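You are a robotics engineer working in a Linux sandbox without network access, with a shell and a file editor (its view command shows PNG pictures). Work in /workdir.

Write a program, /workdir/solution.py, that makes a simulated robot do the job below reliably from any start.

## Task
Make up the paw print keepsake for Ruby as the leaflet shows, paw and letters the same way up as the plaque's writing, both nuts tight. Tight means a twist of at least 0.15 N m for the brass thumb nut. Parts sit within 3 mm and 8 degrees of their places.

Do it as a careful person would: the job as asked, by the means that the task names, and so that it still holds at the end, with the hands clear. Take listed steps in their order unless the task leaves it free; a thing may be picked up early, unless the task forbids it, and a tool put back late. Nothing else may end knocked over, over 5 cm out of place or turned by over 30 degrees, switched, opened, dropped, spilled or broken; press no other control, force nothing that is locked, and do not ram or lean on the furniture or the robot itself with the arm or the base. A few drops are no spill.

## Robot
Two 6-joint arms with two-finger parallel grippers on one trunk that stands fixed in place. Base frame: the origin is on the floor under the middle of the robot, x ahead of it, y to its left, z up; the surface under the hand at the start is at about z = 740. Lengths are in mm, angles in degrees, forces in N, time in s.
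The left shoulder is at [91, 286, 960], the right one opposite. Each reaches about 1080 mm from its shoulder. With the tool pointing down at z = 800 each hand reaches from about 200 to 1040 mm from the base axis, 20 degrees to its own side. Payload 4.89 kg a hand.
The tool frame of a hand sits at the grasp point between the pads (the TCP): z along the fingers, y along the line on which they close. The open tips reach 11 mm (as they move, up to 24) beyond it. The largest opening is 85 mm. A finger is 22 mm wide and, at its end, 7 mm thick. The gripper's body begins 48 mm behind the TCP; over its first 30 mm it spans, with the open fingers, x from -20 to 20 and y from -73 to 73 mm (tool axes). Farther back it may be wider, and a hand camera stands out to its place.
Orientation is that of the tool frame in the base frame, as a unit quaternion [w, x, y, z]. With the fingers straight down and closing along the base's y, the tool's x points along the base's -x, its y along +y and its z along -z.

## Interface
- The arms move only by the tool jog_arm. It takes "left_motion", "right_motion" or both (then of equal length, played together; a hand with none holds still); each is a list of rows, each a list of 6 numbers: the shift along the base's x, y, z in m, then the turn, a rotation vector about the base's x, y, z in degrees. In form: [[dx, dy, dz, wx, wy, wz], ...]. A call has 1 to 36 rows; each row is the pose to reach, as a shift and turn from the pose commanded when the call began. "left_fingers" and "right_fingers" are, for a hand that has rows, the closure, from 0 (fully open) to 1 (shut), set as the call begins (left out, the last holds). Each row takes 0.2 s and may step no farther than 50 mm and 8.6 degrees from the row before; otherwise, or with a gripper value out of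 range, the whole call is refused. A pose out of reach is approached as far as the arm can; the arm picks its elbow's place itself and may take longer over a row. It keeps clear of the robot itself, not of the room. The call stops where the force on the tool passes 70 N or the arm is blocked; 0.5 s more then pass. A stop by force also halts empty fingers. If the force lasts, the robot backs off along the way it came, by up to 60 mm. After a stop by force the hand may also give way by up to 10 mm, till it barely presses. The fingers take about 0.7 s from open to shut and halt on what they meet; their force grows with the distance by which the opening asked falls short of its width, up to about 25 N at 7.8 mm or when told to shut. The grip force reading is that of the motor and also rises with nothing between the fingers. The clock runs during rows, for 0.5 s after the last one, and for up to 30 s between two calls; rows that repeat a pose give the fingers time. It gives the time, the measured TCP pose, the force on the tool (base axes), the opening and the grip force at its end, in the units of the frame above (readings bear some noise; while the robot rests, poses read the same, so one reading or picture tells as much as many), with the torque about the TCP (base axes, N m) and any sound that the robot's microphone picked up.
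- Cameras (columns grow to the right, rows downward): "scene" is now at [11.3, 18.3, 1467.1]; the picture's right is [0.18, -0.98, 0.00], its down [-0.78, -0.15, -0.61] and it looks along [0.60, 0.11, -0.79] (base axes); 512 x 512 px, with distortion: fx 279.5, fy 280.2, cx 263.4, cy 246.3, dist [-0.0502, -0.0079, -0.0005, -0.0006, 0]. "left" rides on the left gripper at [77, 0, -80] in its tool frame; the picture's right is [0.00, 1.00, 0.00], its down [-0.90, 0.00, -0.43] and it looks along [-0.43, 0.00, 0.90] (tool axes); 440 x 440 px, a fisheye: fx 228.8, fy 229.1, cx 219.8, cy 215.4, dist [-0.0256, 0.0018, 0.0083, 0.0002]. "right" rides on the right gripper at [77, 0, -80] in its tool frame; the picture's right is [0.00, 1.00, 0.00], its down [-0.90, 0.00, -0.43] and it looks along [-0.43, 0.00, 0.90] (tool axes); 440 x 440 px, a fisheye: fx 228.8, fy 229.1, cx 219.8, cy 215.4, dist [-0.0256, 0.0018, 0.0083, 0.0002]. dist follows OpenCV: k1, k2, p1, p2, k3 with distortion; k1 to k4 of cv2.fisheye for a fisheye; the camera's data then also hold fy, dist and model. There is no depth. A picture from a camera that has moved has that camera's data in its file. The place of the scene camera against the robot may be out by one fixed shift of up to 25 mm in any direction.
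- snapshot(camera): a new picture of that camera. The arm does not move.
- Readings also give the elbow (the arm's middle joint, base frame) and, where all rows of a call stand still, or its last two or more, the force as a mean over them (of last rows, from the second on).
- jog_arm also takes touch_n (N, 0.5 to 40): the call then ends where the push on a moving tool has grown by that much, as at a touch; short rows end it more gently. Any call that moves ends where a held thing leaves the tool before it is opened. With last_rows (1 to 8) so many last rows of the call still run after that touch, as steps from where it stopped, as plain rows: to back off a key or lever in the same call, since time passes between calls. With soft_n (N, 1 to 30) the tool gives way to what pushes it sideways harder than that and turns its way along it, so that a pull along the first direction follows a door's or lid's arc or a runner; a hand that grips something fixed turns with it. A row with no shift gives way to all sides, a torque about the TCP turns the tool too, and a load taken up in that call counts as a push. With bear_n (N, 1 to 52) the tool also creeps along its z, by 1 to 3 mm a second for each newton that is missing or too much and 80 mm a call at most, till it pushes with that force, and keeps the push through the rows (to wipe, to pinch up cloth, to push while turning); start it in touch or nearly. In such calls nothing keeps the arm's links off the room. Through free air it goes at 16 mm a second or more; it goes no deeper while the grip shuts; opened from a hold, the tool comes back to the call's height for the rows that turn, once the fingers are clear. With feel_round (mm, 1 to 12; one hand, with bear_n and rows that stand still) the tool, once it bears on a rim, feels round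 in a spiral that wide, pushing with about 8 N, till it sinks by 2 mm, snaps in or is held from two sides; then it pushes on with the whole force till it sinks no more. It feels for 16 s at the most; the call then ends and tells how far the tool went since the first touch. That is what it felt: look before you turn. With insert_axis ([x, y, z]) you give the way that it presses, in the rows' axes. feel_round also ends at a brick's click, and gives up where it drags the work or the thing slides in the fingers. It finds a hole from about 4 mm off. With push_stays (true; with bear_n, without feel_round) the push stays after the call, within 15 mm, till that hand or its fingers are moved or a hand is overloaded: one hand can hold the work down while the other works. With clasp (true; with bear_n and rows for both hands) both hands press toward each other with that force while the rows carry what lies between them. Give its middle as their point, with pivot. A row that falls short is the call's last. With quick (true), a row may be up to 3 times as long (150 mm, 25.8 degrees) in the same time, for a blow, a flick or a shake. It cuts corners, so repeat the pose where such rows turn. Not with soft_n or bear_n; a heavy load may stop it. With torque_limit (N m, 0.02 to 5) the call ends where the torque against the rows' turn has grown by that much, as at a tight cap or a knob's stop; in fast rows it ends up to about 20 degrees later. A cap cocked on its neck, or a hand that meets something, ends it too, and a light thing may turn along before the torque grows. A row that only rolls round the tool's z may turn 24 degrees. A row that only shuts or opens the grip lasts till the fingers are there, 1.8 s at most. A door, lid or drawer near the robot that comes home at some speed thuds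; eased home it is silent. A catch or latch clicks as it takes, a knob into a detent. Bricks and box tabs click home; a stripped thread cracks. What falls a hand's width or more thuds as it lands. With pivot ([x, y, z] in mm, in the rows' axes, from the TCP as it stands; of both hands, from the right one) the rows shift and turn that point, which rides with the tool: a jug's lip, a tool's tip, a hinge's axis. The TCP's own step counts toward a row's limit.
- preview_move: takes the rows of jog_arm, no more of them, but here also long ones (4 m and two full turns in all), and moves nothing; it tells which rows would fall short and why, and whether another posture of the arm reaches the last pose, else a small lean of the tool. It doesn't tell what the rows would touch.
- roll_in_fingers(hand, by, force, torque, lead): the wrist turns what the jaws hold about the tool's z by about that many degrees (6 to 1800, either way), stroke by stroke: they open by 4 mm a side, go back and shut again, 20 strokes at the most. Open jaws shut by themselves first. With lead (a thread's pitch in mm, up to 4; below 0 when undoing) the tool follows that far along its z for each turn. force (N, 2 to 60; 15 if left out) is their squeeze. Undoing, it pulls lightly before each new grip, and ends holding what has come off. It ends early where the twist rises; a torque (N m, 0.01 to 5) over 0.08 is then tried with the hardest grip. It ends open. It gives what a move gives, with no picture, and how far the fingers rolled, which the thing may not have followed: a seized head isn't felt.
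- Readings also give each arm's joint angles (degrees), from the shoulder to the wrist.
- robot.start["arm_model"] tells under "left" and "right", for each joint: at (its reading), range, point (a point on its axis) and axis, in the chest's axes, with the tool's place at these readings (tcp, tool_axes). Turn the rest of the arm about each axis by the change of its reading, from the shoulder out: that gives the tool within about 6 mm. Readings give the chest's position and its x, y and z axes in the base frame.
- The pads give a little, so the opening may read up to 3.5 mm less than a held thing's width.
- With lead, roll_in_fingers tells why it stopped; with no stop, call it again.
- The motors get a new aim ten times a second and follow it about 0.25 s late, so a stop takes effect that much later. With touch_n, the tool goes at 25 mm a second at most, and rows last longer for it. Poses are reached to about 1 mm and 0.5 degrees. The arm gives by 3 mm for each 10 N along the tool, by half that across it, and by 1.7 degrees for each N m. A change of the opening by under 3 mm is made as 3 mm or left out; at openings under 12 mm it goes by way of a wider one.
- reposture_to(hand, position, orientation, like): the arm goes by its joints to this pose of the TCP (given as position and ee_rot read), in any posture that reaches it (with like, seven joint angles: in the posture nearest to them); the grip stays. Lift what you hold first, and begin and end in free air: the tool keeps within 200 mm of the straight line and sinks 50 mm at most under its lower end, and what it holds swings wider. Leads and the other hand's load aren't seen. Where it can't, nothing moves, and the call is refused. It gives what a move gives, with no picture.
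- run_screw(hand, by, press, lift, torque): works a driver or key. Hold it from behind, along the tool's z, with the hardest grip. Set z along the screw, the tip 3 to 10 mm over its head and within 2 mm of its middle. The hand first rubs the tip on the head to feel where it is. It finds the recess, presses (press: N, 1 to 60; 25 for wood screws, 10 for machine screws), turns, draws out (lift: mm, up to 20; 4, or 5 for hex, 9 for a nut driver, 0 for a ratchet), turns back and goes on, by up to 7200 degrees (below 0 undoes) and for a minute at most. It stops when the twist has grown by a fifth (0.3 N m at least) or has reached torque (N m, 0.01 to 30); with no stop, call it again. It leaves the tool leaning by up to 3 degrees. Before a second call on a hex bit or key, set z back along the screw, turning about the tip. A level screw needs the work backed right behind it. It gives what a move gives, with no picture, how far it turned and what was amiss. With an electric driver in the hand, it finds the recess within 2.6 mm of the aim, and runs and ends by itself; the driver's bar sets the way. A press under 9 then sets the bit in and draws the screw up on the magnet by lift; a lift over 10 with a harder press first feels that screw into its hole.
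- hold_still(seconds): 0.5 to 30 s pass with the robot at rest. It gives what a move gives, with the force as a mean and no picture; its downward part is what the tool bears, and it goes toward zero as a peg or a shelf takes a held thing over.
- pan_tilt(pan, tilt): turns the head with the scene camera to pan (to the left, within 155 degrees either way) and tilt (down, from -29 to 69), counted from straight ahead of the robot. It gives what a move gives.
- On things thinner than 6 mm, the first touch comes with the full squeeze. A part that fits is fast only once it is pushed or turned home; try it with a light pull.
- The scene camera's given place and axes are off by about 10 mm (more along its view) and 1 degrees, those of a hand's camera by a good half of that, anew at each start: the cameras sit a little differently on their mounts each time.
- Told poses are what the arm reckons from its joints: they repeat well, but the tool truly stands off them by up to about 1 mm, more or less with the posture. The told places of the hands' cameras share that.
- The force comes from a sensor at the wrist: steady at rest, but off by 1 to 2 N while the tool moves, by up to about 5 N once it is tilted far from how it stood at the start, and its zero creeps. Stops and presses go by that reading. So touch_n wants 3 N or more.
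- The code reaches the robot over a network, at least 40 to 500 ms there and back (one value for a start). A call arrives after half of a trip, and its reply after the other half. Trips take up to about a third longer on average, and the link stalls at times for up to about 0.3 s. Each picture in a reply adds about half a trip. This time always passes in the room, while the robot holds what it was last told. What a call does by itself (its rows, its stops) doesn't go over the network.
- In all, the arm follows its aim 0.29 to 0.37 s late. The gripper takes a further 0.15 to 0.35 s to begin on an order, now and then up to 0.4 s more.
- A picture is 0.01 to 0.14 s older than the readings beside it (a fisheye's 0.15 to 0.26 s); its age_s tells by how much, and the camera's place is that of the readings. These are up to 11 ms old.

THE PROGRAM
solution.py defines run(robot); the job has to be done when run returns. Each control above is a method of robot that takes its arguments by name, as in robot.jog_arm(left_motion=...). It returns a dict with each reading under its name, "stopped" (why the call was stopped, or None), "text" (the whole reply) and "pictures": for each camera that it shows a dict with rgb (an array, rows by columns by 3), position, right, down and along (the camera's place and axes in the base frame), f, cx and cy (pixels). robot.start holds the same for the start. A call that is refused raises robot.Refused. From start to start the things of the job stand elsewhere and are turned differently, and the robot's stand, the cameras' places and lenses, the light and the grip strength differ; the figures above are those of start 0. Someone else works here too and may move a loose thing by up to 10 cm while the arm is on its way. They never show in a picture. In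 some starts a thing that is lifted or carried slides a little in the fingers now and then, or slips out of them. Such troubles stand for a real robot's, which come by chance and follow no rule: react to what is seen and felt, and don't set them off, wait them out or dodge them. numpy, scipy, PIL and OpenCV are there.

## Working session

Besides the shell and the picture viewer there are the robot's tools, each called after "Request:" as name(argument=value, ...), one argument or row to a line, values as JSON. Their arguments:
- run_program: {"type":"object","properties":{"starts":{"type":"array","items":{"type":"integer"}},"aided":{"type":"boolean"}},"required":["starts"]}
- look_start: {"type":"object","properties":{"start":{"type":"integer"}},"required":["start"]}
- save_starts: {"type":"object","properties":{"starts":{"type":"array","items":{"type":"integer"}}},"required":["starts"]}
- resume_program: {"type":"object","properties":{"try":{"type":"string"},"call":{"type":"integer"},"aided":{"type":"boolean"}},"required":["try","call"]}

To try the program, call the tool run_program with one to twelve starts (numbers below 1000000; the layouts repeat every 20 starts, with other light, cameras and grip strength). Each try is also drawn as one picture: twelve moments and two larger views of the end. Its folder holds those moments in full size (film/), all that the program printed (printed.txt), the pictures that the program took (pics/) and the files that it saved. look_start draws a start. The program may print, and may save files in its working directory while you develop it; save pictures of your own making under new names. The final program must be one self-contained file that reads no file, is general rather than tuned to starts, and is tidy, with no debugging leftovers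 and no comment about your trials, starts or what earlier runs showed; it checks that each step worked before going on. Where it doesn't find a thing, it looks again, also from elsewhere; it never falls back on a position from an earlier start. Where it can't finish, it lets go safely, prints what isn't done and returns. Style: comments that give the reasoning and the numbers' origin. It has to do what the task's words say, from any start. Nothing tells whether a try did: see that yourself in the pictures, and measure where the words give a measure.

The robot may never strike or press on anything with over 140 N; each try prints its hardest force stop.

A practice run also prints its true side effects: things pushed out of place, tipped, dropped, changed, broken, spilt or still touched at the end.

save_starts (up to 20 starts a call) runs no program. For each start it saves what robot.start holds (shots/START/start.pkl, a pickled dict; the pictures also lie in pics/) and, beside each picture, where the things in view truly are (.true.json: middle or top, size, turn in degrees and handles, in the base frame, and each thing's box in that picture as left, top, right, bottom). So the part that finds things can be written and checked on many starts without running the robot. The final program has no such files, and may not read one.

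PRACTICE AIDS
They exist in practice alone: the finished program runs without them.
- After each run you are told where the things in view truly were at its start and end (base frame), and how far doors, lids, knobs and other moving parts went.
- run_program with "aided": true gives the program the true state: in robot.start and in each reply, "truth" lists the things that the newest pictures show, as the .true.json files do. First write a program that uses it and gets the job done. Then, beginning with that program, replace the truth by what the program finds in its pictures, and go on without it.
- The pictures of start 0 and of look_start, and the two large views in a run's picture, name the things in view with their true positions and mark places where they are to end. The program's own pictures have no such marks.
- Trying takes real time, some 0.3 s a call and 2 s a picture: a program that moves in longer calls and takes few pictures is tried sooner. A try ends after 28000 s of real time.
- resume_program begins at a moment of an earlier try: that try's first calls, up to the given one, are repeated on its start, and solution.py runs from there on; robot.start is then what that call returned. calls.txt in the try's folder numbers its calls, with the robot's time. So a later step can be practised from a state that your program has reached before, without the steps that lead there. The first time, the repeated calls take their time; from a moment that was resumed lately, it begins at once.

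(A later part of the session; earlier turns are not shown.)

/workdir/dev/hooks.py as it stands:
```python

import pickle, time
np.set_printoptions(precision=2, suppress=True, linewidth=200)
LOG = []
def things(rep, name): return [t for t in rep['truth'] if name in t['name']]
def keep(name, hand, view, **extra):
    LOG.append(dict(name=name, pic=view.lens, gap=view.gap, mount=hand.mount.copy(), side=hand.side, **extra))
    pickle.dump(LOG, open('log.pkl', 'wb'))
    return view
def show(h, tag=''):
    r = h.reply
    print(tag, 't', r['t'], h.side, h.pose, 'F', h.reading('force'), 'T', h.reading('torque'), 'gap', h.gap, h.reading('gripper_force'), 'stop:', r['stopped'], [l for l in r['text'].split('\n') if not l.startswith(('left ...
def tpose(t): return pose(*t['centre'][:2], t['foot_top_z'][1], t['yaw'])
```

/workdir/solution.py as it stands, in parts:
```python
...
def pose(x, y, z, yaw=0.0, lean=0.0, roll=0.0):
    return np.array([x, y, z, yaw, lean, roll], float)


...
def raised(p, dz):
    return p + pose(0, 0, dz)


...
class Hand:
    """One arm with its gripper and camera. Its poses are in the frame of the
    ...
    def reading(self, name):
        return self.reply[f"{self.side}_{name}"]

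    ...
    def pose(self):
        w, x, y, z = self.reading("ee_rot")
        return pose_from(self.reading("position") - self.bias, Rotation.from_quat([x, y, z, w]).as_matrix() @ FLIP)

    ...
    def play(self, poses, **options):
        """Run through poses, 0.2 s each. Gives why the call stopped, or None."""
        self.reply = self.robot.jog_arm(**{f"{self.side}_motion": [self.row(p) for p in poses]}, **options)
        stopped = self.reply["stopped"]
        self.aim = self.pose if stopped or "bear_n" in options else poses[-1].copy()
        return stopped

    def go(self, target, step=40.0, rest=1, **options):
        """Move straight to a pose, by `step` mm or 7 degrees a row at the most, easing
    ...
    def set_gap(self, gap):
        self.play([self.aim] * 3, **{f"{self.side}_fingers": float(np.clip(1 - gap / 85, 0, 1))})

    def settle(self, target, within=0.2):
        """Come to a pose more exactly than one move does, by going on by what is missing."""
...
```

View /workdir/tmp/a.png

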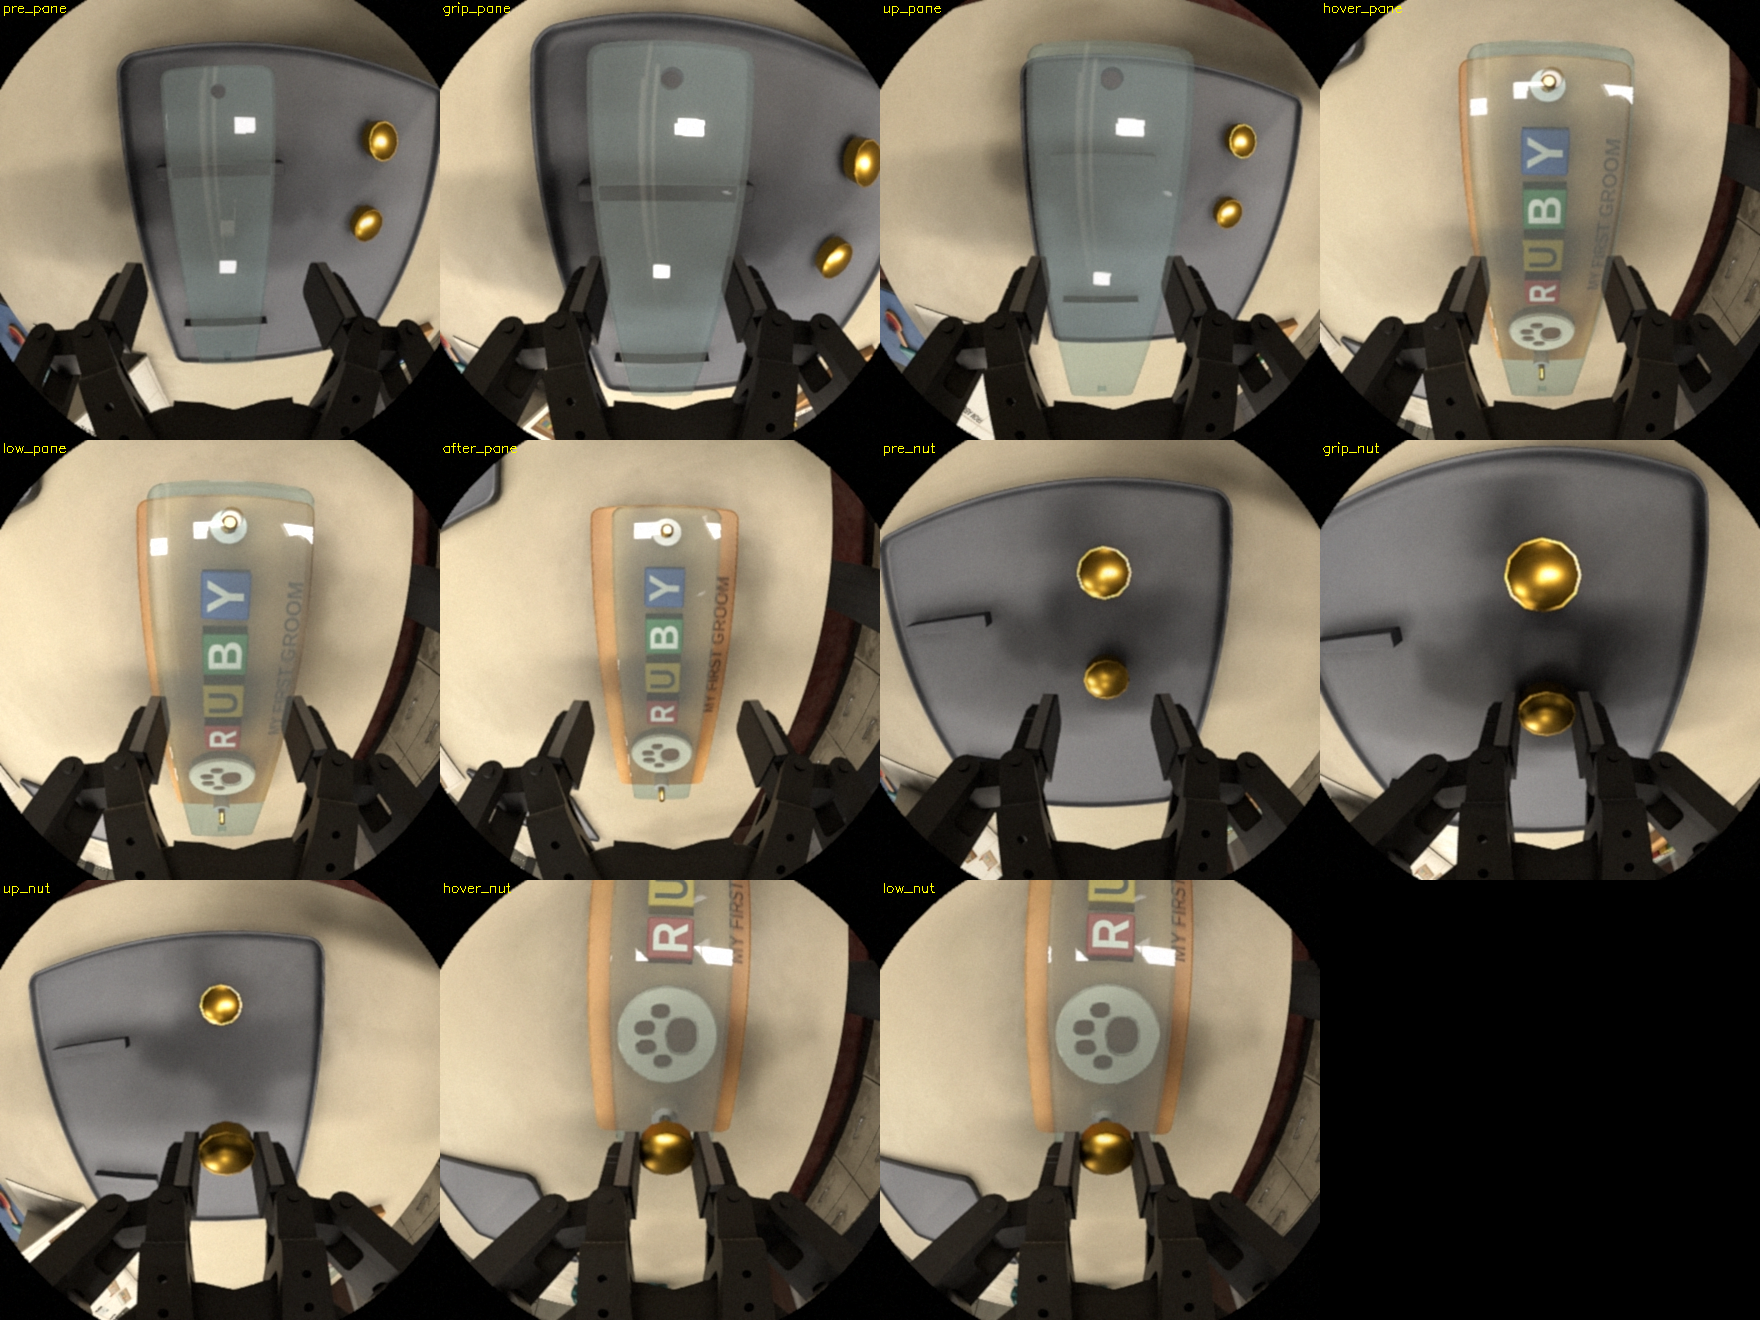

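```bash
cd /workdir && cat > dev/e7.py <<'E'
def tr(robot):
    r=robot.snapshot(camera='right'); print('    ',[(t['centre'],t['yaw']) for t in things(r,'nut')[:1]+things(r,'oak')])
def run(robot):
    R=Hand(robot,'right'); R.mount=np.array([-3.86,-0.57,13.57,-0.05,0.47,-0.32])
    L=Hand(robot,'left')
    show(R,'start'); tr(robot)
    R.go(pose(*R.aim[:3],60)); R.set_gap(0); show(R,'grip')
    R.play([R.aim]*3,bear_n=12,push_stays=True); show(R,'bear')
    for i in range(8):
        a=R.aim.copy()
        R.play([a-pose(0,0,0,2),a-pose(0,0,0,4),a-pose(0,0,0,6)]+[a-pose(0,0,0,6)]*3,bear_n=12); show(R,'turn'); tr(robot)
    R.set_gap(42); show(R,'open')
    R.go(raised(R.aim,100)); R.go(pose(600,-200,910,0)); tr(robot)
E
cat src/*.py dev/hooks.py dev/e7.py > solution.py
```

```text
(no output)
```

Request:
resume_program(
  try="007_start1",
  call=295,
  aided=true,
)

```text
start 1: the program ran to its end; ended at 615 s after 27 calls; force stops 0; side effects: none; picture: runs/008_start1/film.png
truly, at the start (base frame, mm): oak plaque middle [826.0, 102.0, 767.0], turned -87.0 degrees; paw cast middle [905.0, 420.0, 752.0], turned -90.0 degrees; red letter block middle [790.0, 320.0, 753.0], turned -82.0 degrees; yellow letter block middle [795.0, 442.0, 753.0], turned -96.0 degrees; green letter block middle [900.0, 322.0, 753.0], turned -100.0 degrees; blue letter block middle [820.0, 380.0, 753.0], turned -85.0 degrees; acrylic pane middle [909.0, -241.0, 758.0], turned -88.0 degrees; spacer sleeve middle [799.0, -151.0, 752.0], turned -88.0 degrees; spacer sleeve middle [801.0, -211.0, 752.0], turned -88.0 degrees; brass thumb nut middle [804.0, -276.0, 751.0], turned -88.0 degrees; brass thumb nut middle [806.0, -337.0, 751.0], turned -88.0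 degrees; keepsake parts tray middle [847.0, -244.0, 747.0], turned -88.0 degrees; keepsake parts tray middle [850.0, 380.0, 746.0], turned -90.0 degrees
truly, at the end (base frame, mm): oak plaque middle [591.0, 55.0, 767.0], turned -92.0 degrees; paw cast middle [593.0, 122.0, 761.0], turned -88.0 degrees; red letter block middle [592.0, 67.0, 762.0], turned -91.0 degrees; yellow letter block middle [591.0, 36.0, 762.0], turned -91.0 degrees; green letter block middle [590.0, 5.0, 762.0], turned -91.0 degrees; blue letter block middle [589.0, -26.0, 762.0], turned -92.0 degrees; acrylic pane middle [591.0, 55.0, 780.0], turned -92.0 degrees; spacer sleeve middle [594.0, 169.0, 768.0], turned -88.0 degrees; spacer sleeve middle [588.0, -59.0, 768.0], turned -88.0 degrees; brass thumb nut middle [594.0, 169.0, 791.0], turned -117.0 degrees; brass thumb nut middle [806.0, -337.0, 751.0], turned -88.0 degrees; keepsake parts tray middle [850.0, 380.0, 746.0], turned -90.0 degrees; teal t-shirt middle [684.0, 696.0, 786.0], its own corners (two of the hem, then the upper outer ends) [[641.0, 597.0, 742.0], [660.0, 630.0, 741.0], [724.0, 599.0, 770.0], [710.0, 600.0, 744.0]], the middle of its top edge [706.0, 755.0, 819.0], 13% lying open; keepsake parts tray middle [847.0, -244.0, 747.0], turned -88.0 degrees
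start t 582.7 right [592.67 176.38 810.31 -89.84   0.16  -0.  ] F [-0.1, -0.1, 0.5] T [0.02, -0.02, 0.0] gap 40.3 0.1 stop: None ['taken']
     [([593.0, 176.0, 791.0], -75.0), ([591.0, 62.0, 767.0], -91.0)]
grip t 591.0 right [592.57 176.58 810.51  60.1   -0.08   0.31] F [0.1, 0.3, 0.9] T [-0.07, -0.03, 0.01] gap 26.0 21.7 stop: None []
bear t 592.3 right [592.57 176.48 809.91  60.1    0.07   0.35] F [-1.9, 0.3, 11.7] T [-0.05, 0.08, -0.02] gap 26.0 21.7 stop: None []
turn t 594.1 right [592.57 176.48 809.71  54.26   0.31   0.1 ] F [-2.4, 0.0, 12.0] T [-0.01, 0.04, 0.03] gap 26.0 22.0 stop: None []
     [([592.0, 176.0, 791.0], -81.0), ([590.0, 62.0, 767.0], -91.0)]
turn t 596.1 right [592.97 176.68 809.11  48.31   0.3    0.12] F [0.5, 1.7, 10.2] T [-0.11, -0.02, 0.01] gap 26.0 22.1 stop: None []
     [([593.0, 176.0, 791.0], -86.0), ([590.0, 62.0, 767.0], -91.0)]
turn t 598.0 right [593.07 176.58 808.71  42.3    0.34   0.24] F [0.0, 0.4, 11.7] T [-0.02, -0.04, 0.14] gap 26.3 21.9 stop: None []
     [([593.0, 176.0, 791.0], -91.0), ([590.0, 62.0, 767.0], -91.0)]
turn t 600.0 right [593.27 176.68 807.81  36.62   0.25   0.4 ] F [0.3, -2.3, 12.0] T [-0.03, 0.01, 0.16] gap 26.3 22.2 stop: None []
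     [([593.0, 176.0, 791.0], -94.0), ([590.0, 62.0, 767.0], -91.0)]
turn t 602.0 right [593.27 176.48 806.91  30.38   0.25   0.05] F [0.0, -1.4, 12.0] T [-0.17, 0.02, 0.1] gap 26.3 22.3 stop: None []
     [([593.0, 176.0, 791.0], -99.0), ([590.0, 62.0, 767.0], -91.0)]
turn t 603.9 right [593.37 176.48 806.81  24.37   0.2   -0.16] F [0.1, -1.8, 12.4] T [-0.09, 0.12, 0.08] gap 26.3 21.9 stop: None []
     [([593.0, 176.0, 791.0], -105.0), ([590.0, 62.0, 767.0], -91.0)]
turn t 605.9 right [593.37 176.38 806.81  18.53   0.09  -0.13] F [0.2, -1.5, 10.0] T [-0.07, 0.06, 0.09] gap 26.3 21.6 stop: None []
     [([593.0, 176.0, 791.0], -111.0), ([590.0, 62.0, 767.0], -91.0)]
turn t 607.8 right [593.47 176.38 806.81  12.4   -0.01  -0.11] F [-0.2, -2.2, 12.3] T [-0.03, -0.05, 0.21] gap 26.3 21.6 stop: None []
     [([593.0, 176.0, 791.0], -117.0), ([590.0, 62.0, 767.0], -91.0)]
open t 610.0 right [593.47 176.38 806.81  12.4   -0.01  -0.11] F [-0.2, -0.1, 0.3] T [0.01, -0.03, 0.0] gap 42.3 0.1 stop: None []
     [([594.0, 169.0, 791.0], -117.0), ([591.0, 55.0, 767.0], -92.0)]
```

```bash
cd /workdir && cat > dev/e8.py <<'E'
def tr(robot):
    r=robot.snapshot(camera='left'); print('    ',[(t['centre'],t['yaw']) for t in things(r,'nut')[:1]+things(r,'oak')])
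def run(robot):
    R=Hand(robot,'right'); R.mount=np.array([-3.86,-0.57,13.57,-0.05,0.47,-0.32])
    L=Hand(robot,'left')
    R.go(raised(R.aim,60),step=15); tr(robot); R.go(pose(590,-15,870,90)); tr(robot); R.set_gap(0)
    R.go(pose(590,-15,815,90)); R.go(pose(590,-15,800,90),step=2,touch_n=4); show(R,'touch')
    R.play([R.aim]*6,bear_n=15,push_stays=True); show(R,'bear'); tr(robot)
    L.go(pose(593,177,880,-45)); L.set_gap(42); L.go(pose(593,177,825,-45),step=15); L.settle(pose(593,177,812,-45)); show(L,'at'); tr(robot)
    L.reply=robot.roll_in_fingers(hand='left',by=180,force=15,torque=0.3,lead=1.0); L.aim=L.pose; show(L,'roll'); tr(robot)
    print(L.reply['right_force'])
    L.go(pose(*L.aim[:3],0)); L.set_gap(0); show(L,'grip')
    for i in range(14):
        a=L.aim.copy()
        L.play([a-pose(0,0,0,2),a-pose(0,0,0,4),a-pose(0,0,0,6)]+[a-pose(0,0,0,6)]*3); show(L,'turn'); tr(robot)
    L.set_gap(42); show(L,'open')
    for tq in (0.4,0.6,0.8,1.0,1.3):
        L.reply=robot.roll_in_fingers(hand='left',by=180,force=15,torque=tq,lead=1.0); L.aim=L.pose; show(L,f'roll {tq}'); tr(robot)
    L.go(raised(L.aim,60),step=15); tr(robot)
    R.go(raised(R.aim,60),step=15); tr(robot)
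E
cat src/*.py dev/hooks.py dev/e8.py > solution.py
```

```text
(no output)
```

Request:
resume_program(
  try="007_start1",
  call=295,
  aided=true,
)

```text
start 1: the program ran to its end; ended at 816 s after 69 calls; force stops 0; side effects: none; picture: runs/009_start1/film.png
truly, at the start (base frame, mm): oak plaque middle [826.0, 102.0, 767.0], turned -87.0 degrees; paw cast middle [905.0, 420.0, 752.0], turned -90.0 degrees; red letter block middle [790.0, 320.0, 753.0], turned -82.0 degrees; yellow letter block middle [795.0, 442.0, 753.0], turned -96.0 degrees; green letter block middle [900.0, 322.0, 753.0], turned -100.0 degrees; blue letter block middle [820.0, 380.0, 753.0], turned -85.0 degrees; acrylic pane middle [909.0, -241.0, 758.0], turned -88.0 degrees; spacer sleeve middle [799.0, -151.0, 752.0], turned -88.0 degrees; spacer sleeve middle [801.0, -211.0, 752.0], turned -88.0 degrees; brass thumb nut middle [804.0, -276.0, 751.0], turned -88.0 degrees; brass thumb nut middle [806.0, -337.0, 751.0], turned -88.0 degrees; keepsake parts tray middle [847.0, -244.0, 747.0], turned -88.0 degrees; keepsake parts tray middle [850.0, 380.0, 746.0], turned -90.0 degrees
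truly, at the end (base frame, mm): oak plaque middle [592.0, 63.0, 767.0], turned -91.0 degrees; paw cast middle [593.0, 129.0, 761.0], turned -87.0 degrees; red letter block middle [592.0, 75.0, 762.0], turned -91.0 degrees; yellow letter block middle [592.0, 44.0, 762.0], turned -91.0 degrees; green letter block middle [591.0, 13.0, 762.0], turned -91.0 degrees; blue letter block middle [590.0, -18.0, 762.0], turned -92.0 degrees; acrylic pane middle [592.0, 62.0, 780.0], turned -91.0 degrees; spacer sleeve middle [595.0, 178.0, 768.0], turned -86.0 degrees; spacer sleeve middle [589.0, -51.0, 768.0], turned -87.0 degrees; brass thumb nut middle [594.0, 177.0, 791.0], turned -81.0 degrees; brass thumb nut middle [806.0, -337.0, 751.0], turned -88.0 degrees; keepsake parts tray middle [850.0, 380.0, 746.0], turned -90.0 degrees; keepsake parts tray middle [847.0, -244.0, 747.0], turned -88.0 degrees
.0)]
turn t 658.4 left [593.3  177.8  812.   -59.9   -0.31   0.08] F [1.0, 2.1, 0.2] T [0.06, 0.01, 0.07] gap 26.9 21.3 stop: None []
     [([594.0, 177.0, 791.0], -82.0), ([592.0, 63.0, 767.0], -91.0)]
turn t 660.3 left [593.4  178.   812.   -65.76  -0.19  -0.12] F [1.7, 0.3, -0.5] T [-0.02, 0.05, 0.1] gap 26.0 22.0 stop: None []
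     [([594.0, 177.0, 791.0], -82.0), ([592.0, 63.0, 767.0], -91.0)]
turn t 662.3 left [593.5  177.5  812.   -71.36  -0.32   0.05] F [2.1, 3.4, -0.2] T [-0.16, 0.06, 0.27] gap 26.3 22.0 stop: None []
     [([594.0, 177.0, 791.0], -82.0), ([592.0, 63.0, 767.0], -91.0)]
turn t 664.2 left [593.6  177.7  812.   -77.34  -0.43  -0.2 ] F [0.8, 0.8, 0.4] T [-0.04, -0.11, 0.22] gap 26.9 21.4 stop: None []
     [([594.0, 177.0, 791.0], -82.0), ([592.0, 63.0, 767.0], -91.0)]
turn t 666.2 left [593.5  178.   812.   -83.51  -0.41  -0.06] F [1.1, 0.9, -0.1] T [-0.09, -0.05, 0.15] gap 26.9 21.8 stop: None []
     [([594.0, 177.0, 791.0], -82.0), ([592.0, 63.0, 767.0], -91.0)]
open t 668.1 left [593.1  177.2  812.2  -84.09  -0.32   0.02] F [0.6, 0.8, 0.4] T [-0.15, 0.09, 0.01] gap 42.0 0.1 stop: None []
roll 0.4 t 686.3 left [ 593.9   177.2   811.9  -143.53   -0.11    0.04] F [-0.2, 0.1, 0.1] T [-0.04, -0.05, 0.0] gap 41.2 0.0 stop: None ['fingers rolled: 180.0', 'strokes: 2']
     [([594.0, 177.0, 791.0], -81.0), ([592.0, 63.0, 767.0], -91.0)]
roll 0.6 t 711.7 left [ 593.6   177.    812.6  -143.02   -0.29   -0.14] F [0.8, -0.5, 1.2] T [0.03, 0.11, 0.01] gap 41.2 0.0 stop: None ['fingers rolled: 180.0', 'strokes: 3']
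     [([595.0, 177.0, 791.0], -81.0), ([592.0, 63.0, 767.0], -91.0)]
roll 0.8 t 744.8 left [ 594.1   176.9   812.7  -142.29   -0.47    0.4 ] F [-0.4, 0.2, 0.3] T [-0.04, -0.06, -0.01] gap 41.2 0.0 stop: None ['fingers rolled: 180.0', 'strokes: 4']
     [([595.0, 177.0, 791.0], -82.0), ([592.0, 63.0, 767.0], -91.0)]
roll 1.0 t 778.5 left [ 593.3   177.1   812.2  -141.72   -0.4     0.26] F [0.3, -0.1, 0.6] T [-0.02, 0.04, 0.01] gap 41.2 0.0 stop: None ['fingers rolled: 180.0', 'strokes: 4']
     [([595.0, 177.0, 791.0], -82.0), ([592.0, 63.0, 767.0], -91.0)]
roll 1.3 t 811.7 left [ 593.7   177.9   812.2  -140.63   -0.35    0.73] F [0.7, 0.5, 0.5] T [-0.09, 0.09, 0.01] gap 41.2 0.1 stop: None ['fingers rolled: 180.0', 'strokes: 4']
     [([594.0, 177.0, 791.0], -81.0), ([592.0, 63.0, 767.0], -91.0)]
     [([594.0, 177.0, 791.0], -81.0), ([592.0, 63.0, 767.0], -91.0)]
     [([594.0, 177.0, 791.0], -81.0), ([592.0, 63.0, 767.0], -91.0)]
```

```bash
cd /workdir && cut -c1-260 runs/009_start1/printed.txt | head -40
```

```text
     [([593.0, 176.0, 791.0], -75.0), ([591.0, 62.0, 767.0], -91.0)]
     [([593.0, 176.0, 791.0], -75.0), ([591.0, 62.0, 767.0], -91.0)]
touch t 597.9 right [589.6  -15.03 807.32  90.16   0.08   0.08] F [0.1, 0.0, 1.4] T [-0.02, 0.01, 0.02] gap 0.0 15.7 stop: stopped in row 8 (right hand): the force on the tool changed by as much as was asked; the commanded pose now lies on the row's line, as f
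bear t 599.8 right [589.9  -15.03 807.12  90.16   0.16  -0.  ] F [-3.1, -2.2, 16.3] T [-0.11, 0.12, 0.05] gap 0.0 12.0 stop: None []
     [([593.0, 176.0, 791.0], -75.0), ([591.0, 62.0, 767.0], -91.0)]
at t 613.3 left [593.1  177.1  811.7  -44.77  -0.51   0.04] F [-0.3, 0.1, 0.4] T [-0.05, -0.04, 0.0] gap 42.0 0.1 stop: None []
     [([593.0, 176.0, 791.0], -75.0), ([591.0, 62.0, 767.0], -91.0)]
roll t 634.3 left [592.9  177.3  812.   -44.77   0.02   0.26] F [0.3, 0.1, -0.2] T [-0.03, 0.04, 0.0] gap 40.9 0.0 stop: None ['fingers rolled: 180.0', 'strokes: 3']
     [([594.0, 177.0, 791.0], -81.0), ([591.0, 63.0, 767.0], -91.0)]
[-0.4, -0.8, 15.4]
grip t 638.9 left [593.1  177.2  811.6    0.23  -0.23  -0.11] F [0.7, -0.2, 0.6] T [-0.05, 0.05, 0.01] gap 26.9 21.5 stop: None []
turn t 640.8 left [592.6  177.2  811.6   -5.73  -0.11  -0.12] F [-0.1, 0.4, 0.4] T [-0.04, -0.04, 0.12] gap 26.0 22.1 stop: None []
     [([594.0, 177.0, 791.0], -81.0), ([591.0, 63.0, 767.0], -91.0)]
turn t 642.7 left [593.1  177.2  811.6  -11.59  -0.1   -0.13] F [-0.5, 0.2, 0.2] T [-0.09, -0.06, 0.26] gap 26.3 22.0 stop: None []
     [([594.0, 177.0, 791.0], -82.0), ([591.0, 63.0, 767.0], -91.0)]
turn t 644.7 left [593.1  177.3  811.6  -17.49  -0.1   -0.13] F [0.6, -0.1, 0.4] T [-0.03, 0.1, 0.16] gap 26.9 22.0 stop: None []
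     [([594.0, 177.0, 791.0], -82.0), ([592.0, 63.0, 767.0], -91.0)]
turn t 646.6 left [592.9  177.5  811.6  -23.79  -0.11  -0.02] F [-1.6, 0.0, 0.9] T [-0.03, 0.14, 0.12] gap 26.9 21.6 stop: None []
     [([594.0, 177.0, 791.0], -82.0), ([592.0, 63.0, 767.0], -91.0)]
turn t 648.6 left [593.   177.6  811.7  -29.66  -0.     0.  ] F [0.2, 0.4, 0.4] T [0.0, -0.05, 0.09] gap 26.9 21.9 stop: None []
     [([594.0, 177.0, 791.0], -82.0), ([592.0, 63.0, 767.0], -91.0)]
turn t 650.5 left [592.9  177.9  811.8  -35.89  -0.36   0.  ] F [1.5, 2.7, 0.1] T [0.0, 0.03, 0.12] gap 26.0 22.0 stop: None []
     [([594.0, 177.0, 791.0], -82.0), ([592.0, 63.0, 767.0], -91.0)]
turn t 652.5 left [593.   177.9  811.8  -41.47  -0.25   0.03] F [1.5, 2.8, 0.6] T [0.01, 0.02, 0.29] gap 26.3 21.5 stop: None []
     [([594.0, 177.0, 791.0], -82.0), ([592.0, 63.0, 767.0], -91.0)]
turn t 654.4 left [593.2  177.7  811.8  -47.8   -0.2    0.16] F [1.0, -0.2, 0.0] T [0.06, -0.03, 0.18] gap 26.9 22.0 stop: None []
     [([594.0, 177.0, 791.0], -82.0), ([592.0, 63.0, 767.0], -91.0)]
turn t 656.4 left [593.3  177.8  811.9  -53.75  -0.31  -0.16] F [1.1, 2.1, 0.7] T [0.09, -0.05, 0.14] gap 26.9 21.5 stop: None []
     [([594.0, 177.0, 791.0], -82.0), ([592.0, 63.0, 767.0], -91.0)]
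turn t 658.4 left [593.3  177.8  812.   -59.9   -0.31   0.08] F [1.0, 2.1, 0.2] T [0.06, 0.01, 0.07] gap 26.9 21.3 stop: None []
     [([594.0, 177.0, 791.0], -82.0), ([592.0, 63.0, 767.0], -91.0)]
turn t 660.3 left [593.4  178.   812.   -65.76  -0.19  -0.12] F [1.7, 0.3, -0.5] T [-0.02, 0.05, 0.1] gap 26.0 22.0 stop: None []
     [([594.0, 177.0, 791.0], -82.0), ([592.0, 63.0, 767.0], -91.0)]
turn t 662.3 left [593.5  177.5  812.   -71.36  -0.32   0.05] F [2.1, 3.4, -0.2] T [-0.16, 0.06, 0.27] gap 26.3 22.0 stop: None []
     [([594.0, 177.0, 791.0], -82.0), ([592.0, 63.0, 767.0], -91.0)]
turn t 664.2 left [593.6  177.7  812.   -77.34  -0.43  -0.2 ] F [0.8, 0.8, 0.4] T [-0.04, -0.11, 0.22] gap 26.9 21.4 stop: None []
     [([594.0, 177.0, 791.0], -82.0), ([592.0, 63.0, 767.0], -91.0)]
turn t 666.2 left [593.5  178.   812.   -83.51  -0.41  -0.06] F [1.1, 0.9, -0.1] T [-0.09, -0.05, 0.15] gap 26.9 21.8 stop: None []
     [([594.0, 177.0, 791.0], -82.0), ([592.0, 63.0, 767.0], -91.0)]
open t 668.1 left [593.1  177.2  812.2  -84.09  -0.32   0.02] F [0.6, 0.8, 0.4] T [-0.15, 0.09, 0.01] gap 42.0 0.1 stop: None []
```

```bash
cd /workdir && cat > dev/e9.py <<'E'
def tr(robot):
    r=robot.snapshot(camera='left'); return [(t['centre'],t['yaw']) for t in things(r,'nut')[:1]+things(r,'oak')]
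def run(robot):
    R=Hand(robot,'right'); R.mount=np.array([-3.86,-0.57,13.57,-0.05,0.47,-0.32])
    L=Hand(robot,'left')
    R.go(raised(R.aim,60),step=15); R.go(pose(590,-15,870,90)); R.set_gap(70)
    R.go(pose(590,-15,790,90),step=15); R.go(pose(590,-15,765,90),step=2,touch_n=4); show(R,'touch')
    R.play([R.aim]*6,bear_n=15,push_stays=True); show(R,'bear'); print(tr(robot))
    L.go(pose(593,177,880,30)); L.set_gap(42); L.go(pose(593,177,825,30),step=15); L.settle(pose(593,177,811,30)); L.set_gap(0); show(L,'at'); print(tr(robot))
    for d in [5]*8+[10]*10+[-3]*10:
        a=L.aim.copy()
        L.play([a-pose(0,0,0,d/2),a-pose(0,0,0,d)]+[a-pose(0,0,0,d)]*3); print(L.pose[2:4],L.reading('force'),L.reading('torque')[2],L.gap,tr(robot))
    L.set_gap(42); show(L,'open')
    L.go(raised(L.aim,60),step=15)
E
cat src/*.py dev/hooks.py dev/e9.py > solution.py
```

```text
(no output)
```

Request:
resume_program(
  try="007_start1",
  call=295,
  aided=true,
)

```text
start 1: the program ran to its end; ended at 679 s after 79 calls; force stops 0; side effects: keepsake base is still touched; picture: runs/010_start1/film.png
truly, at the start (base frame, mm): oak plaque middle [826.0, 102.0, 767.0], turned -87.0 degrees; paw cast middle [905.0, 420.0, 752.0], turned -90.0 degrees; red letter block middle [790.0, 320.0, 753.0], turned -82.0 degrees; yellow letter block middle [795.0, 442.0, 753.0], turned -96.0 degrees; green letter block middle [900.0, 322.0, 753.0], turned -100.0 degrees; blue letter block middle [820.0, 380.0, 753.0], turned -85.0 degrees; acrylic pane middle [909.0, -241.0, 758.0], turned -88.0 degrees; spacer sleeve middle [799.0, -151.0, 752.0], turned -88.0 degrees; spacer sleeve middle [801.0, -211.0, 752.0], turned -88.0 degrees; brass thumb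 nut middle [804.0, -276.0, 751.0], turned -88.0 degrees; brass thumb nut middle [806.0, -337.0, 751.0], turned -88.0 degrees; keepsake parts tray middle [847.0, -244.0, 747.0], turned -88.0 degrees; keepsake parts tray middle [850.0, 380.0, 746.0], turned -90.0 degrees
truly, at the end (base frame, mm): oak plaque middle [590.0, 62.0, 767.0], turned -92.0 degrees; paw cast middle [592.0, 129.0, 761.0], turned -88.0 degrees; red letter block middle [590.0, 74.0, 762.0], turned -92.0 degrees; yellow letter block middle [590.0, 43.0, 762.0], turned -92.0 degrees; green letter block middle [589.0, 13.0, 762.0], turned -92.0 degrees; blue letter block middle [588.0, -19.0, 762.0], turned -92.0 degrees; acrylic pane middle [590.0, 62.0, 780.0], turned -91.0 degrees; spacer sleeve middle [593.0, 177.0, 768.0], turned -88.0 degrees; spacer sleeve middle [586.0, -52.0, 768.0], turned -88.0 degrees; brass thumb nut middle [593.0, 176.0, 791.0], turned -68.0 degrees; keepsake parts tray middle [850.0, 380.0, 746.0], turned -90.0 degrees; keepsake parts tray middle [847.0, -244.0, 747.0], turned -88.0 degrees
, -91.0)]
[811.5   -4.81] [-1.1, 0.3, 1.0] 0.06 26.9 [([593.0, 176.0, 791.0], -89.0), ([590.0, 62.0, 767.0], -92.0)]
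[811.6   -9.98] [0.9, 0.3, 0.6] -0.03 26.3 [([593.0, 176.0, 791.0], -89.0), ([590.0, 62.0, 767.0], -92.0)]
[811.6  -19.34] [-0.5, -1.8, 0.3] 0.24 26.3 [([593.0, 176.0, 791.0], -90.0), ([590.0, 62.0, 767.0], -92.0)]
[811.6  -28.96] [0.1, -0.2, 0.0] 0.08 26.9 [([593.0, 176.0, 791.0], -90.0), ([590.0, 62.0, 767.0], -92.0)]
[811.7  -39.15] [-0.1, 1.2, -0.3] 0.05 26.3 [([593.0, 176.0, 791.0], -90.0), ([590.0, 62.0, 767.0], -92.0)]
[811.7  -48.93] [0.9, -0.2, -0.3] 0.2 26.3 [([593.0, 176.0, 791.0], -90.0), ([590.0, 62.0, 767.0], -92.0)]
[811.7  -59.08] [0.1, 0.7, 1.5] 0.1 26.9 [([593.0, 176.0, 791.0], -90.0), ([590.0, 62.0, 767.0], -92.0)]
[811.8  -68.97] [1.8, 0.5, 0.7] 0.06 26.9 [([593.0, 176.0, 791.0], -90.0), ([590.0, 62.0, 767.0], -92.0)]
[811.8  -78.97] [1.2, 0.5, -0.3] 0.2 26.3 [([593.0, 176.0, 791.0], -91.0), ([590.0, 62.0, 767.0], -92.0)]
[811.9  -88.87] [1.6, -0.5, -0.5] 0.13 26.9 [([593.0, 176.0, 791.0], -91.0), ([590.0, 62.0, 767.0], -92.0)]
[811.9  -99.33] [0.5, -0.2, 3.2] 0.02 26.9 [([593.0, 176.0, 791.0], -91.0), ([590.0, 62.0, 767.0], -92.0)]
[ 811.8  -108.96] [1.6, 0.5, 0.3] 0.19 26.3 [([593.0, 176.0, 791.0], -91.0), ([590.0, 62.0, 767.0], -92.0)]
[ 811.8  -106.42] [1.5, -0.8, 0.4] -0.09 26.0 [([593.0, 176.0, 791.0], -91.0), ([590.0, 62.0, 767.0], -92.0)]
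[ 811.7  -103.65] [-2.3, 0.1, 0.8] -0.18 26.3 [([593.0, 176.0, 791.0], -91.0), ([590.0, 62.0, 767.0], -92.0)]
[ 811.7  -100.71] [2.9, -0.1, 0.5] -0.09 26.3 [([593.0, 176.0, 791.0], -88.0), ([590.0, 62.0, 767.0], -92.0)]
[811.7 -97.7] [1.9, 0.4, 0.6] -0.08 26.3 [([593.0, 176.0, 791.0], -85.0), ([590.0, 62.0, 767.0], -92.0)]
[811.7 -94.7] [-3.0, 0.4, 1.0] -0.11 26.3 [([593.0, 176.0, 791.0], -82.0), ([590.0, 62.0, 767.0], -92.0)]
[811.7  -91.46] [0.7, 0.8, -0.3] -0.01 26.3 [([593.0, 176.0, 791.0], -79.0), ([590.0, 62.0, 767.0], -92.0)]
[811.7  -89.84] [1.7, 0.1, 0.0] -0.03 26.3 [([593.0, 176.0, 791.0], -77.0), ([590.0, 62.0, 767.0], -91.0)]
[811.7  -86.92] [-0.8, 0.7, 0.7] -0.02 26.3 [([593.0, 176.0, 791.0], -74.0), ([590.0, 62.0, 767.0], -91.0)]
[811.6  -83.84] [1.1, 0.9, -0.1] 0.0 26.3 [([593.0, 176.0, 791.0], -71.0), ([590.0, 62.0, 767.0], -92.0)]
[811.6  -81.08] [2.1, 0.1, -0.1] 0.03 26.3 [([593.0, 176.0, 791.0], -68.0), ([590.0, 62.0, 767.0], -92.0)]
open t 678.5 left [591.7  176.4  812.   -81.08   0.34   0.14] F [0.5, 0.1, -0.2] T [-0.04, 0.07, 0.0] gap 42.3 0.0 stop: None []
```

```bash
cd /workdir; cut -c1-200 runs/010_start1/printed.txt
```

```text
touch t 599.0 right [589.4  -14.83 775.42  90.16  -0.08   0.08] F [-0.4, 0.7, 1.6] T [-0.1, -0.06, 0.01] gap 70.3 0.6 stop: stopped in row 11 (right hand): the force on the tool changed by as much as 
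bear t 601.5 right [590.4  -14.73 774.32  90.16  -0.     0.  ] F [-0.5, -1.4, 13.7] T [-0.05, 0.13, 0.03] gap 72.8 4.4 stop: None []
[([593.0, 176.0, 791.0], -75.0), ([591.0, 62.0, 767.0], -91.0)]
at t 620.3 left [592.8  176.6  811.4   29.8   -0.03  -0.11] F [0.4, -0.7, 0.1] T [-0.02, -0.11, 0.0] gap 26.0 21.9 stop: None []
[([593.0, 176.0, 791.0], -75.0), ([590.0, 62.0, 767.0], -91.0)]
[811.4   24.96] [0.9, -3.1, 0.7] 0.11 26.0 [([593.0, 176.0, 791.0], -80.0), ([590.0, 62.0, 767.0], -91.0)]
[811.3   20.28] [2.1, -2.7, 0.2] 0.11 26.0 [([593.0, 176.0, 791.0], -84.0), ([590.0, 62.0, 767.0], -91.0)]
[811.3   15.29] [1.3, -2.4, 0.3] 0.21 26.3 [([593.0, 176.0, 791.0], -87.0), ([590.0, 62.0, 767.0], -91.0)]
[811.4    9.98] [0.9, -0.7, -0.2] 0.04 26.3 [([593.0, 176.0, 791.0], -89.0), ([590.0, 62.0, 767.0], -91.0)]
[811.5    5.04] [0.0, -0.8, 0.5] 0.06 26.9 [([593.0, 176.0, 791.0], -89.0), ([590.0, 62.0, 767.0], -91.0)]
[811.5    0.23] [1.5, -1.4, 0.3] 0.06 26.9 [([593.0, 176.0, 791.0], -89.0), ([590.0, 62.0, 767.0], -91.0)]
[811.5   -4.81] [-1.1, 0.3, 1.0] 0.06 26.9 [([593.0, 176.0, 791.0], -89.0), ([590.0, 62.0, 767.0], -92.0)]
[811.6   -9.98] [0.9, 0.3, 0.6] -0.03 26.3 [([593.0, 176.0, 791.0], -89.0), ([590.0, 62.0, 767.0], -92.0)]
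[811.6  -19.34] [-0.5, -1.8, 0.3] 0.24 26.3 [([593.0, 176.0, 791.0], -90.0), ([590.0, 62.0, 767.0], -92.0)]
[811.6  -28.96] [0.1, -0.2, 0.0] 0.08 26.9 [([593.0, 176.0, 791.0], -90.0), ([590.0, 62.0, 767.0], -92.0)]
[811.7  -39.15] [-0.1, 1.2, -0.3] 0.05 26.3 [([593.0, 176.0, 791.0], -90.0), ([590.0, 62.0, 767.0], -92.0)]
[811.7  -48.93] [0.9, -0.2, -0.3] 0.2 26.3 [([593.0, 176.0, 791.0], -90.0), ([590.0, 62.0, 767.0], -92.0)]
[811.7  -59.08] [0.1, 0.7, 1.5] 0.1 26.9 [([593.0, 176.0, 791.0], -90.0), ([590.0, 62.0, 767.0], -92.0)]
[811.8  -68.97] [1.8, 0.5, 0.7] 0.06 26.9 [([593.0, 176.0, 791.0], -90.0), ([590.0, 62.0, 767.0], -92.0)]
[811.8  -78.97] [1.2, 0.5, -0.3] 0.2 26.3 [([593.0, 176.0, 791.0], -91.0), ([590.0, 62.0, 767.0], -92.0)]
[811.9  -88.87] [1.6, -0.5, -0.5] 0.13 26.9 [([593.0, 176.0, 791.0], -91.0), ([590.0, 62.0, 767.0], -92.0)]
[811.9  -99.33] [0.5, -0.2, 3.2] 0.02 26.9 [([593.0, 176.0, 791.0], -91.0), ([590.0, 62.0, 767.0], -92.0)]
[ 811.8  -108.96] [1.6, 0.5, 0.3] 0.19 26.3 [([593.0, 176.0, 791.0], -91.0), ([590.0, 62.0, 767.0], -92.0)]
[ 811.8  -106.42] [1.5, -0.8, 0.4] -0.09 26.0 [([593.0, 176.0, 791.0], -91.0), ([590.0, 62.0, 767.0], -92.0)]
[ 811.7  -103.65] [-2.3, 0.1, 0.8] -0.18 26.3 [([593.0, 176.0, 791.0], -91.0), ([590.0, 62.0, 767.0], -92.0)]
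[ 811.7  -100.71] [2.9, -0.1, 0.5] -0.09 26.3 [([593.0, 176.0, 791.0], -88.0), ([590.0, 62.0, 767.0], -92.0)]
[811.7 -97.7] [1.9, 0.4, 0.6] -0.08 26.3 [([593.0, 176.0, 791.0], -85.0), ([590.0, 62.0, 767.0], -92.0)]
[811.7 -94.7] [-3.0, 0.4, 1.0] -0.11 26.3 [([593.0, 176.0, 791.0], -82.0), ([590.0, 62.0, 767.0], -92.0)]
[811.7  -91.46] [0.7, 0.8, -0.3] -0.01 26.3 [([593.0, 176.0, 791.0], -79.0), ([590.0, 62.0, 767.0], -92.0)]
[811.7  -89.84] [1.7, 0.1, 0.0] -0.03 26.3 [([593.0, 176.0, 791.0], -77.0), ([590.0, 62.0, 767.0], -91.0)]
[811.7  -86.92] [-0.8, 0.7, 0.7] -0.02 26.3 [([593.0, 176.0, 791.0], -74.0), ([590.0, 62.0, 767.0], -91.0)]
[811.6  -83.84] [1.1, 0.9, -0.1] 0.0 26.3 [([593.0, 176.0, 791.0], -71.0), ([590.0, 62.0, 767.0], -92.0)]
[811.6  -81.08] [2.1, 0.1, -0.1] 0.03 26.3 [([593.0, 176.0, 791.0], -68.0), ([590.0, 62.0, 767.0], -92.0)]
open t 678.5 left [591.7  176.4  812.   -81.08   0.34   0.14] F [0.5, 0.1, -0.2] T [-0.04, 0.07, 0.0] gap 42.3 0.0 stop: None []
```

```bash
cd /workdir && cat > dev/e10.py <<'E'
def tr(robot):
    r=robot.snapshot(camera='left'); return [(t['centre'],t['yaw']) for t in things(r,'nut')[:1]+things(r,'oak')]
def turn(L,steps,**o):
    for d in steps:
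        a=L.aim.copy()
        L.play([a-pose(0,0,0,d/2),a-pose(0,0,0,d)]+[a-pose(0,0,0,d)]*3,**o); print(L.pose[2:4],L.reading('force'),L.reading('torque')[2],L.gap,tr(L.robot))
def run(robot):
    R=Hand(robot,'right'); R.mount=np.array([-3.86,-0.57,13.57,-0.05,0.47,-0.32])
    L=Hand(robot,'left')
    R.go(raised(R.aim,60),step=15); R.go(pose(590,-15,870,90)); R.set_gap(0)
    R.go(pose(590,-15,815,90)); R.go(pose(590,-15,800,90),step=2,touch_n=4); show(R,'touch')
    R.play([R.aim]*6,bear_n=15,push_stays=True); show(R,'bear'); print(tr(robot))
    L.go(pose(593,177,880,30)); L.set_gap(42); L.go(pose(593,177,825,30),step=15); L.settle(pose(593,177,811,30)); L.set_gap(0); show(L,'at'); print(tr(robot))
    print('pane pressed'); turn(L,[3]*14+[-3]*10)
    R.go(raised(R.aim,30),step=10); R.set_gap(70); R.go(pose(590,-15,790,90),step=15); R.go(pose(590,-15,765,90),step=2,touch_n=4); show(R,'touch')
    R.play([R.aim]*6,bear_n=15,push_stays=True)
    print('nut pressed'); turn(L,[4]*14,bear_n=6)
    L.set_gap(42); L.settle(pose(593,177,811,L.aim[3])); L.set_gap(0)
    print('free'); turn(L,[3]*6+[-3]*18)
    L.set_gap(42); show(L,'open')
    L.go(raised(L.aim,60),step=15)
E
cat src/*.py dev/hooks.py dev/e10.py > solution.py
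```

```text
(no output)
```

Request:
resume_program(
  try="007_start1",
  call=295,
  aided=true,
)

```text
start 1: the program ran to its end; ended at 753 s after 160 calls; force stops 0; side effects: keepsake base is still touched; picture: runs/011_start1/film.png
truly, at the start (base frame, mm): oak plaque middle [826.0, 102.0, 767.0], turned -87.0 degrees; paw cast middle [905.0, 420.0, 752.0], turned -90.0 degrees; red letter block middle [790.0, 320.0, 753.0], turned -82.0 degrees; yellow letter block middle [795.0, 442.0, 753.0], turned -96.0 degrees; green letter block middle [900.0, 322.0, 753.0], turned -100.0 degrees; blue letter block middle [820.0, 380.0, 753.0], turned -85.0 degrees; acrylic pane middle [909.0, -241.0, 758.0], turned -88.0 degrees; spacer sleeve middle [799.0, -151.0, 752.0], turned -88.0 degrees; spacer sleeve middle [801.0, -211.0, 752.0], turned -88.0 degrees; brass thumb nut middle [804.0, -276.0, 751.0], turned -88.0 degrees; brass thumb nut middle [806.0, -337.0, 751.0], turned -88.0 degrees; keepsake parts tray middle [847.0, -244.0, 747.0], turned -88.0 degrees; keepsake parts tray middle [850.0, 380.0, 746.0], turned -90.0 degrees
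truly, at the end (base frame, mm): oak plaque middle [591.0, 63.0, 767.0], turned -92.0 degrees; paw cast middle [593.0, 129.0, 761.0], turned -88.0 degrees; red letter block middle [592.0, 74.0, 762.0], turned -91.0 degrees; yellow letter block middle [591.0, 43.0, 762.0], turned -92.0 degrees; green letter block middle [590.0, 13.0, 762.0], turned -91.0 degrees; blue letter block middle [589.0, -18.0, 762.0], turned -92.0 degrees; acrylic pane middle [591.0, 62.0, 780.0], turned -92.0 degrees; spacer sleeve middle [594.0, 177.0, 768.0], turned -87.0 degrees; spacer sleeve middle [588.0, -52.0, 768.0], turned -87.0 degrees; brass thumb nut middle [594.0, 177.0, 791.0], turned -48.0 degrees; keepsake parts tray middle [847.0, -244.0, 747.0], turned -88.0 degrees; keepsake parts tray middle [850.0, 380.0, 746.0], turned -90.0 degrees
811.   -47.03] [1.0, 0.9, 0.2] 0.15 26.3 [([594.0, 177.0, 791.0], -89.0), ([591.0, 63.0, 767.0], -91.0)]
[811.  -49.9] [0.1, 0.4, 0.7] 0.14 26.3 [([594.0, 177.0, 791.0], -90.0), ([591.0, 63.0, 767.0], -91.0)]
[811.   -52.72] [-1.5, -0.3, 0.3] 0.21 26.9 [([594.0, 177.0, 791.0], -90.0), ([591.0, 63.0, 767.0], -91.0)]
[810.9  -55.44] [1.5, 0.5, 0.4] 0.15 26.9 [([594.0, 177.0, 791.0], -90.0), ([591.0, 63.0, 767.0], -91.0)]
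[810.9  -52.82] [0.5, 0.0, 0.4] -0.06 26.9 [([594.0, 177.0, 791.0], -90.0), ([591.0, 63.0, 767.0], -91.0)]
[810.9  -49.69] [0.9, 0.0, 0.7] 0.04 26.3 [([594.0, 177.0, 791.0], -90.0), ([591.0, 63.0, 767.0], -91.0)]
[811.   -46.67] [0.9, -0.6, 0.5] -0.04 26.3 [([594.0, 177.0, 791.0], -90.0), ([591.0, 63.0, 767.0], -91.0)]
[811.   -44.05] [-2.5, -0.2, 0.1] -0.11 26.0 [([594.0, 177.0, 791.0], -90.0), ([591.0, 63.0, 767.0], -91.0)]
[811.   -41.11] [0.9, 0.4, 0.4] -0.11 26.3 [([594.0, 177.0, 791.0], -88.0), ([591.0, 63.0, 767.0], -91.0)]
[811.   -38.07] [-2.8, -0.9, 0.4] -0.15 26.3 [([594.0, 177.0, 791.0], -85.0), ([591.0, 63.0, 767.0], -91.0)]
[811.   -35.02] [-2.2, -0.8, 0.0] -0.1 26.3 [([594.0, 177.0, 791.0], -82.0), ([591.0, 63.0, 767.0], -91.0)]
[811.2 -31.8] [-2.5, 0.6, 0.9] 0.0 26.3 [([594.0, 177.0, 791.0], -79.0), ([591.0, 63.0, 767.0], -92.0)]
[811.3  -28.82] [0.6, 0.0, 0.2] -0.04 26.3 [([594.0, 177.0, 791.0], -76.0), ([591.0, 63.0, 767.0], -92.0)]
[811.3  -25.88] [-1.5, -3.1, 1.0] -0.04 26.3 [([594.0, 177.0, 791.0], -73.0), ([591.0, 63.0, 767.0], -92.0)]
[811.3  -22.84] [-2.1, -3.6, 0.6] -0.02 26.3 [([594.0, 177.0, 791.0], -70.0), ([591.0, 63.0, 767.0], -92.0)]
[811.3  -19.92] [-1.4, -3.3, 1.2] -0.03 26.3 [([594.0, 177.0, 791.0], -67.0), ([591.0, 63.0, 767.0], -92.0)]
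[811.3  -17.02] [-2.0, -3.2, 0.2] -0.04 26.3 [([594.0, 177.0, 791.0], -64.0), ([591.0, 63.0, 767.0], -92.0)]
[811.3  -13.89] [-1.6, -3.5, 0.1] -0.03 26.3 [([594.0, 177.0, 791.0], -61.0), ([591.0, 63.0, 767.0], -92.0)]
[811.3  -11.02] [-1.7, -3.0, 0.3] -0.02 26.3 [([594.0, 177.0, 791.0], -58.0), ([591.0, 63.0, 767.0], -92.0)]
[811.2   -7.91] [-1.9, -2.9, 0.3] -0.01 26.3 [([594.0, 177.0, 791.0], -55.0), ([591.0, 63.0, 767.0], -92.0)]
[811.2   -5.04] [-0.9, -3.0, 0.3] -0.02 26.3 [([594.0, 177.0, 791.0], -52.0), ([591.0, 63.0, 767.0], -92.0)]
[811.2   -2.06] [-2.1, -3.2, 0.9] -0.02 26.3 [([594.0, 177.0, 791.0], -49.0), ([591.0, 63.0, 767.0], -92.0)]
open t 750.8 left [592.   178.3  810.9   -1.72   0.34   0.12] F [-0.5, 0.4, 0.6] T [-0.08, -0.08, 0.01] gap 42.3 0.1 stop: None []
```

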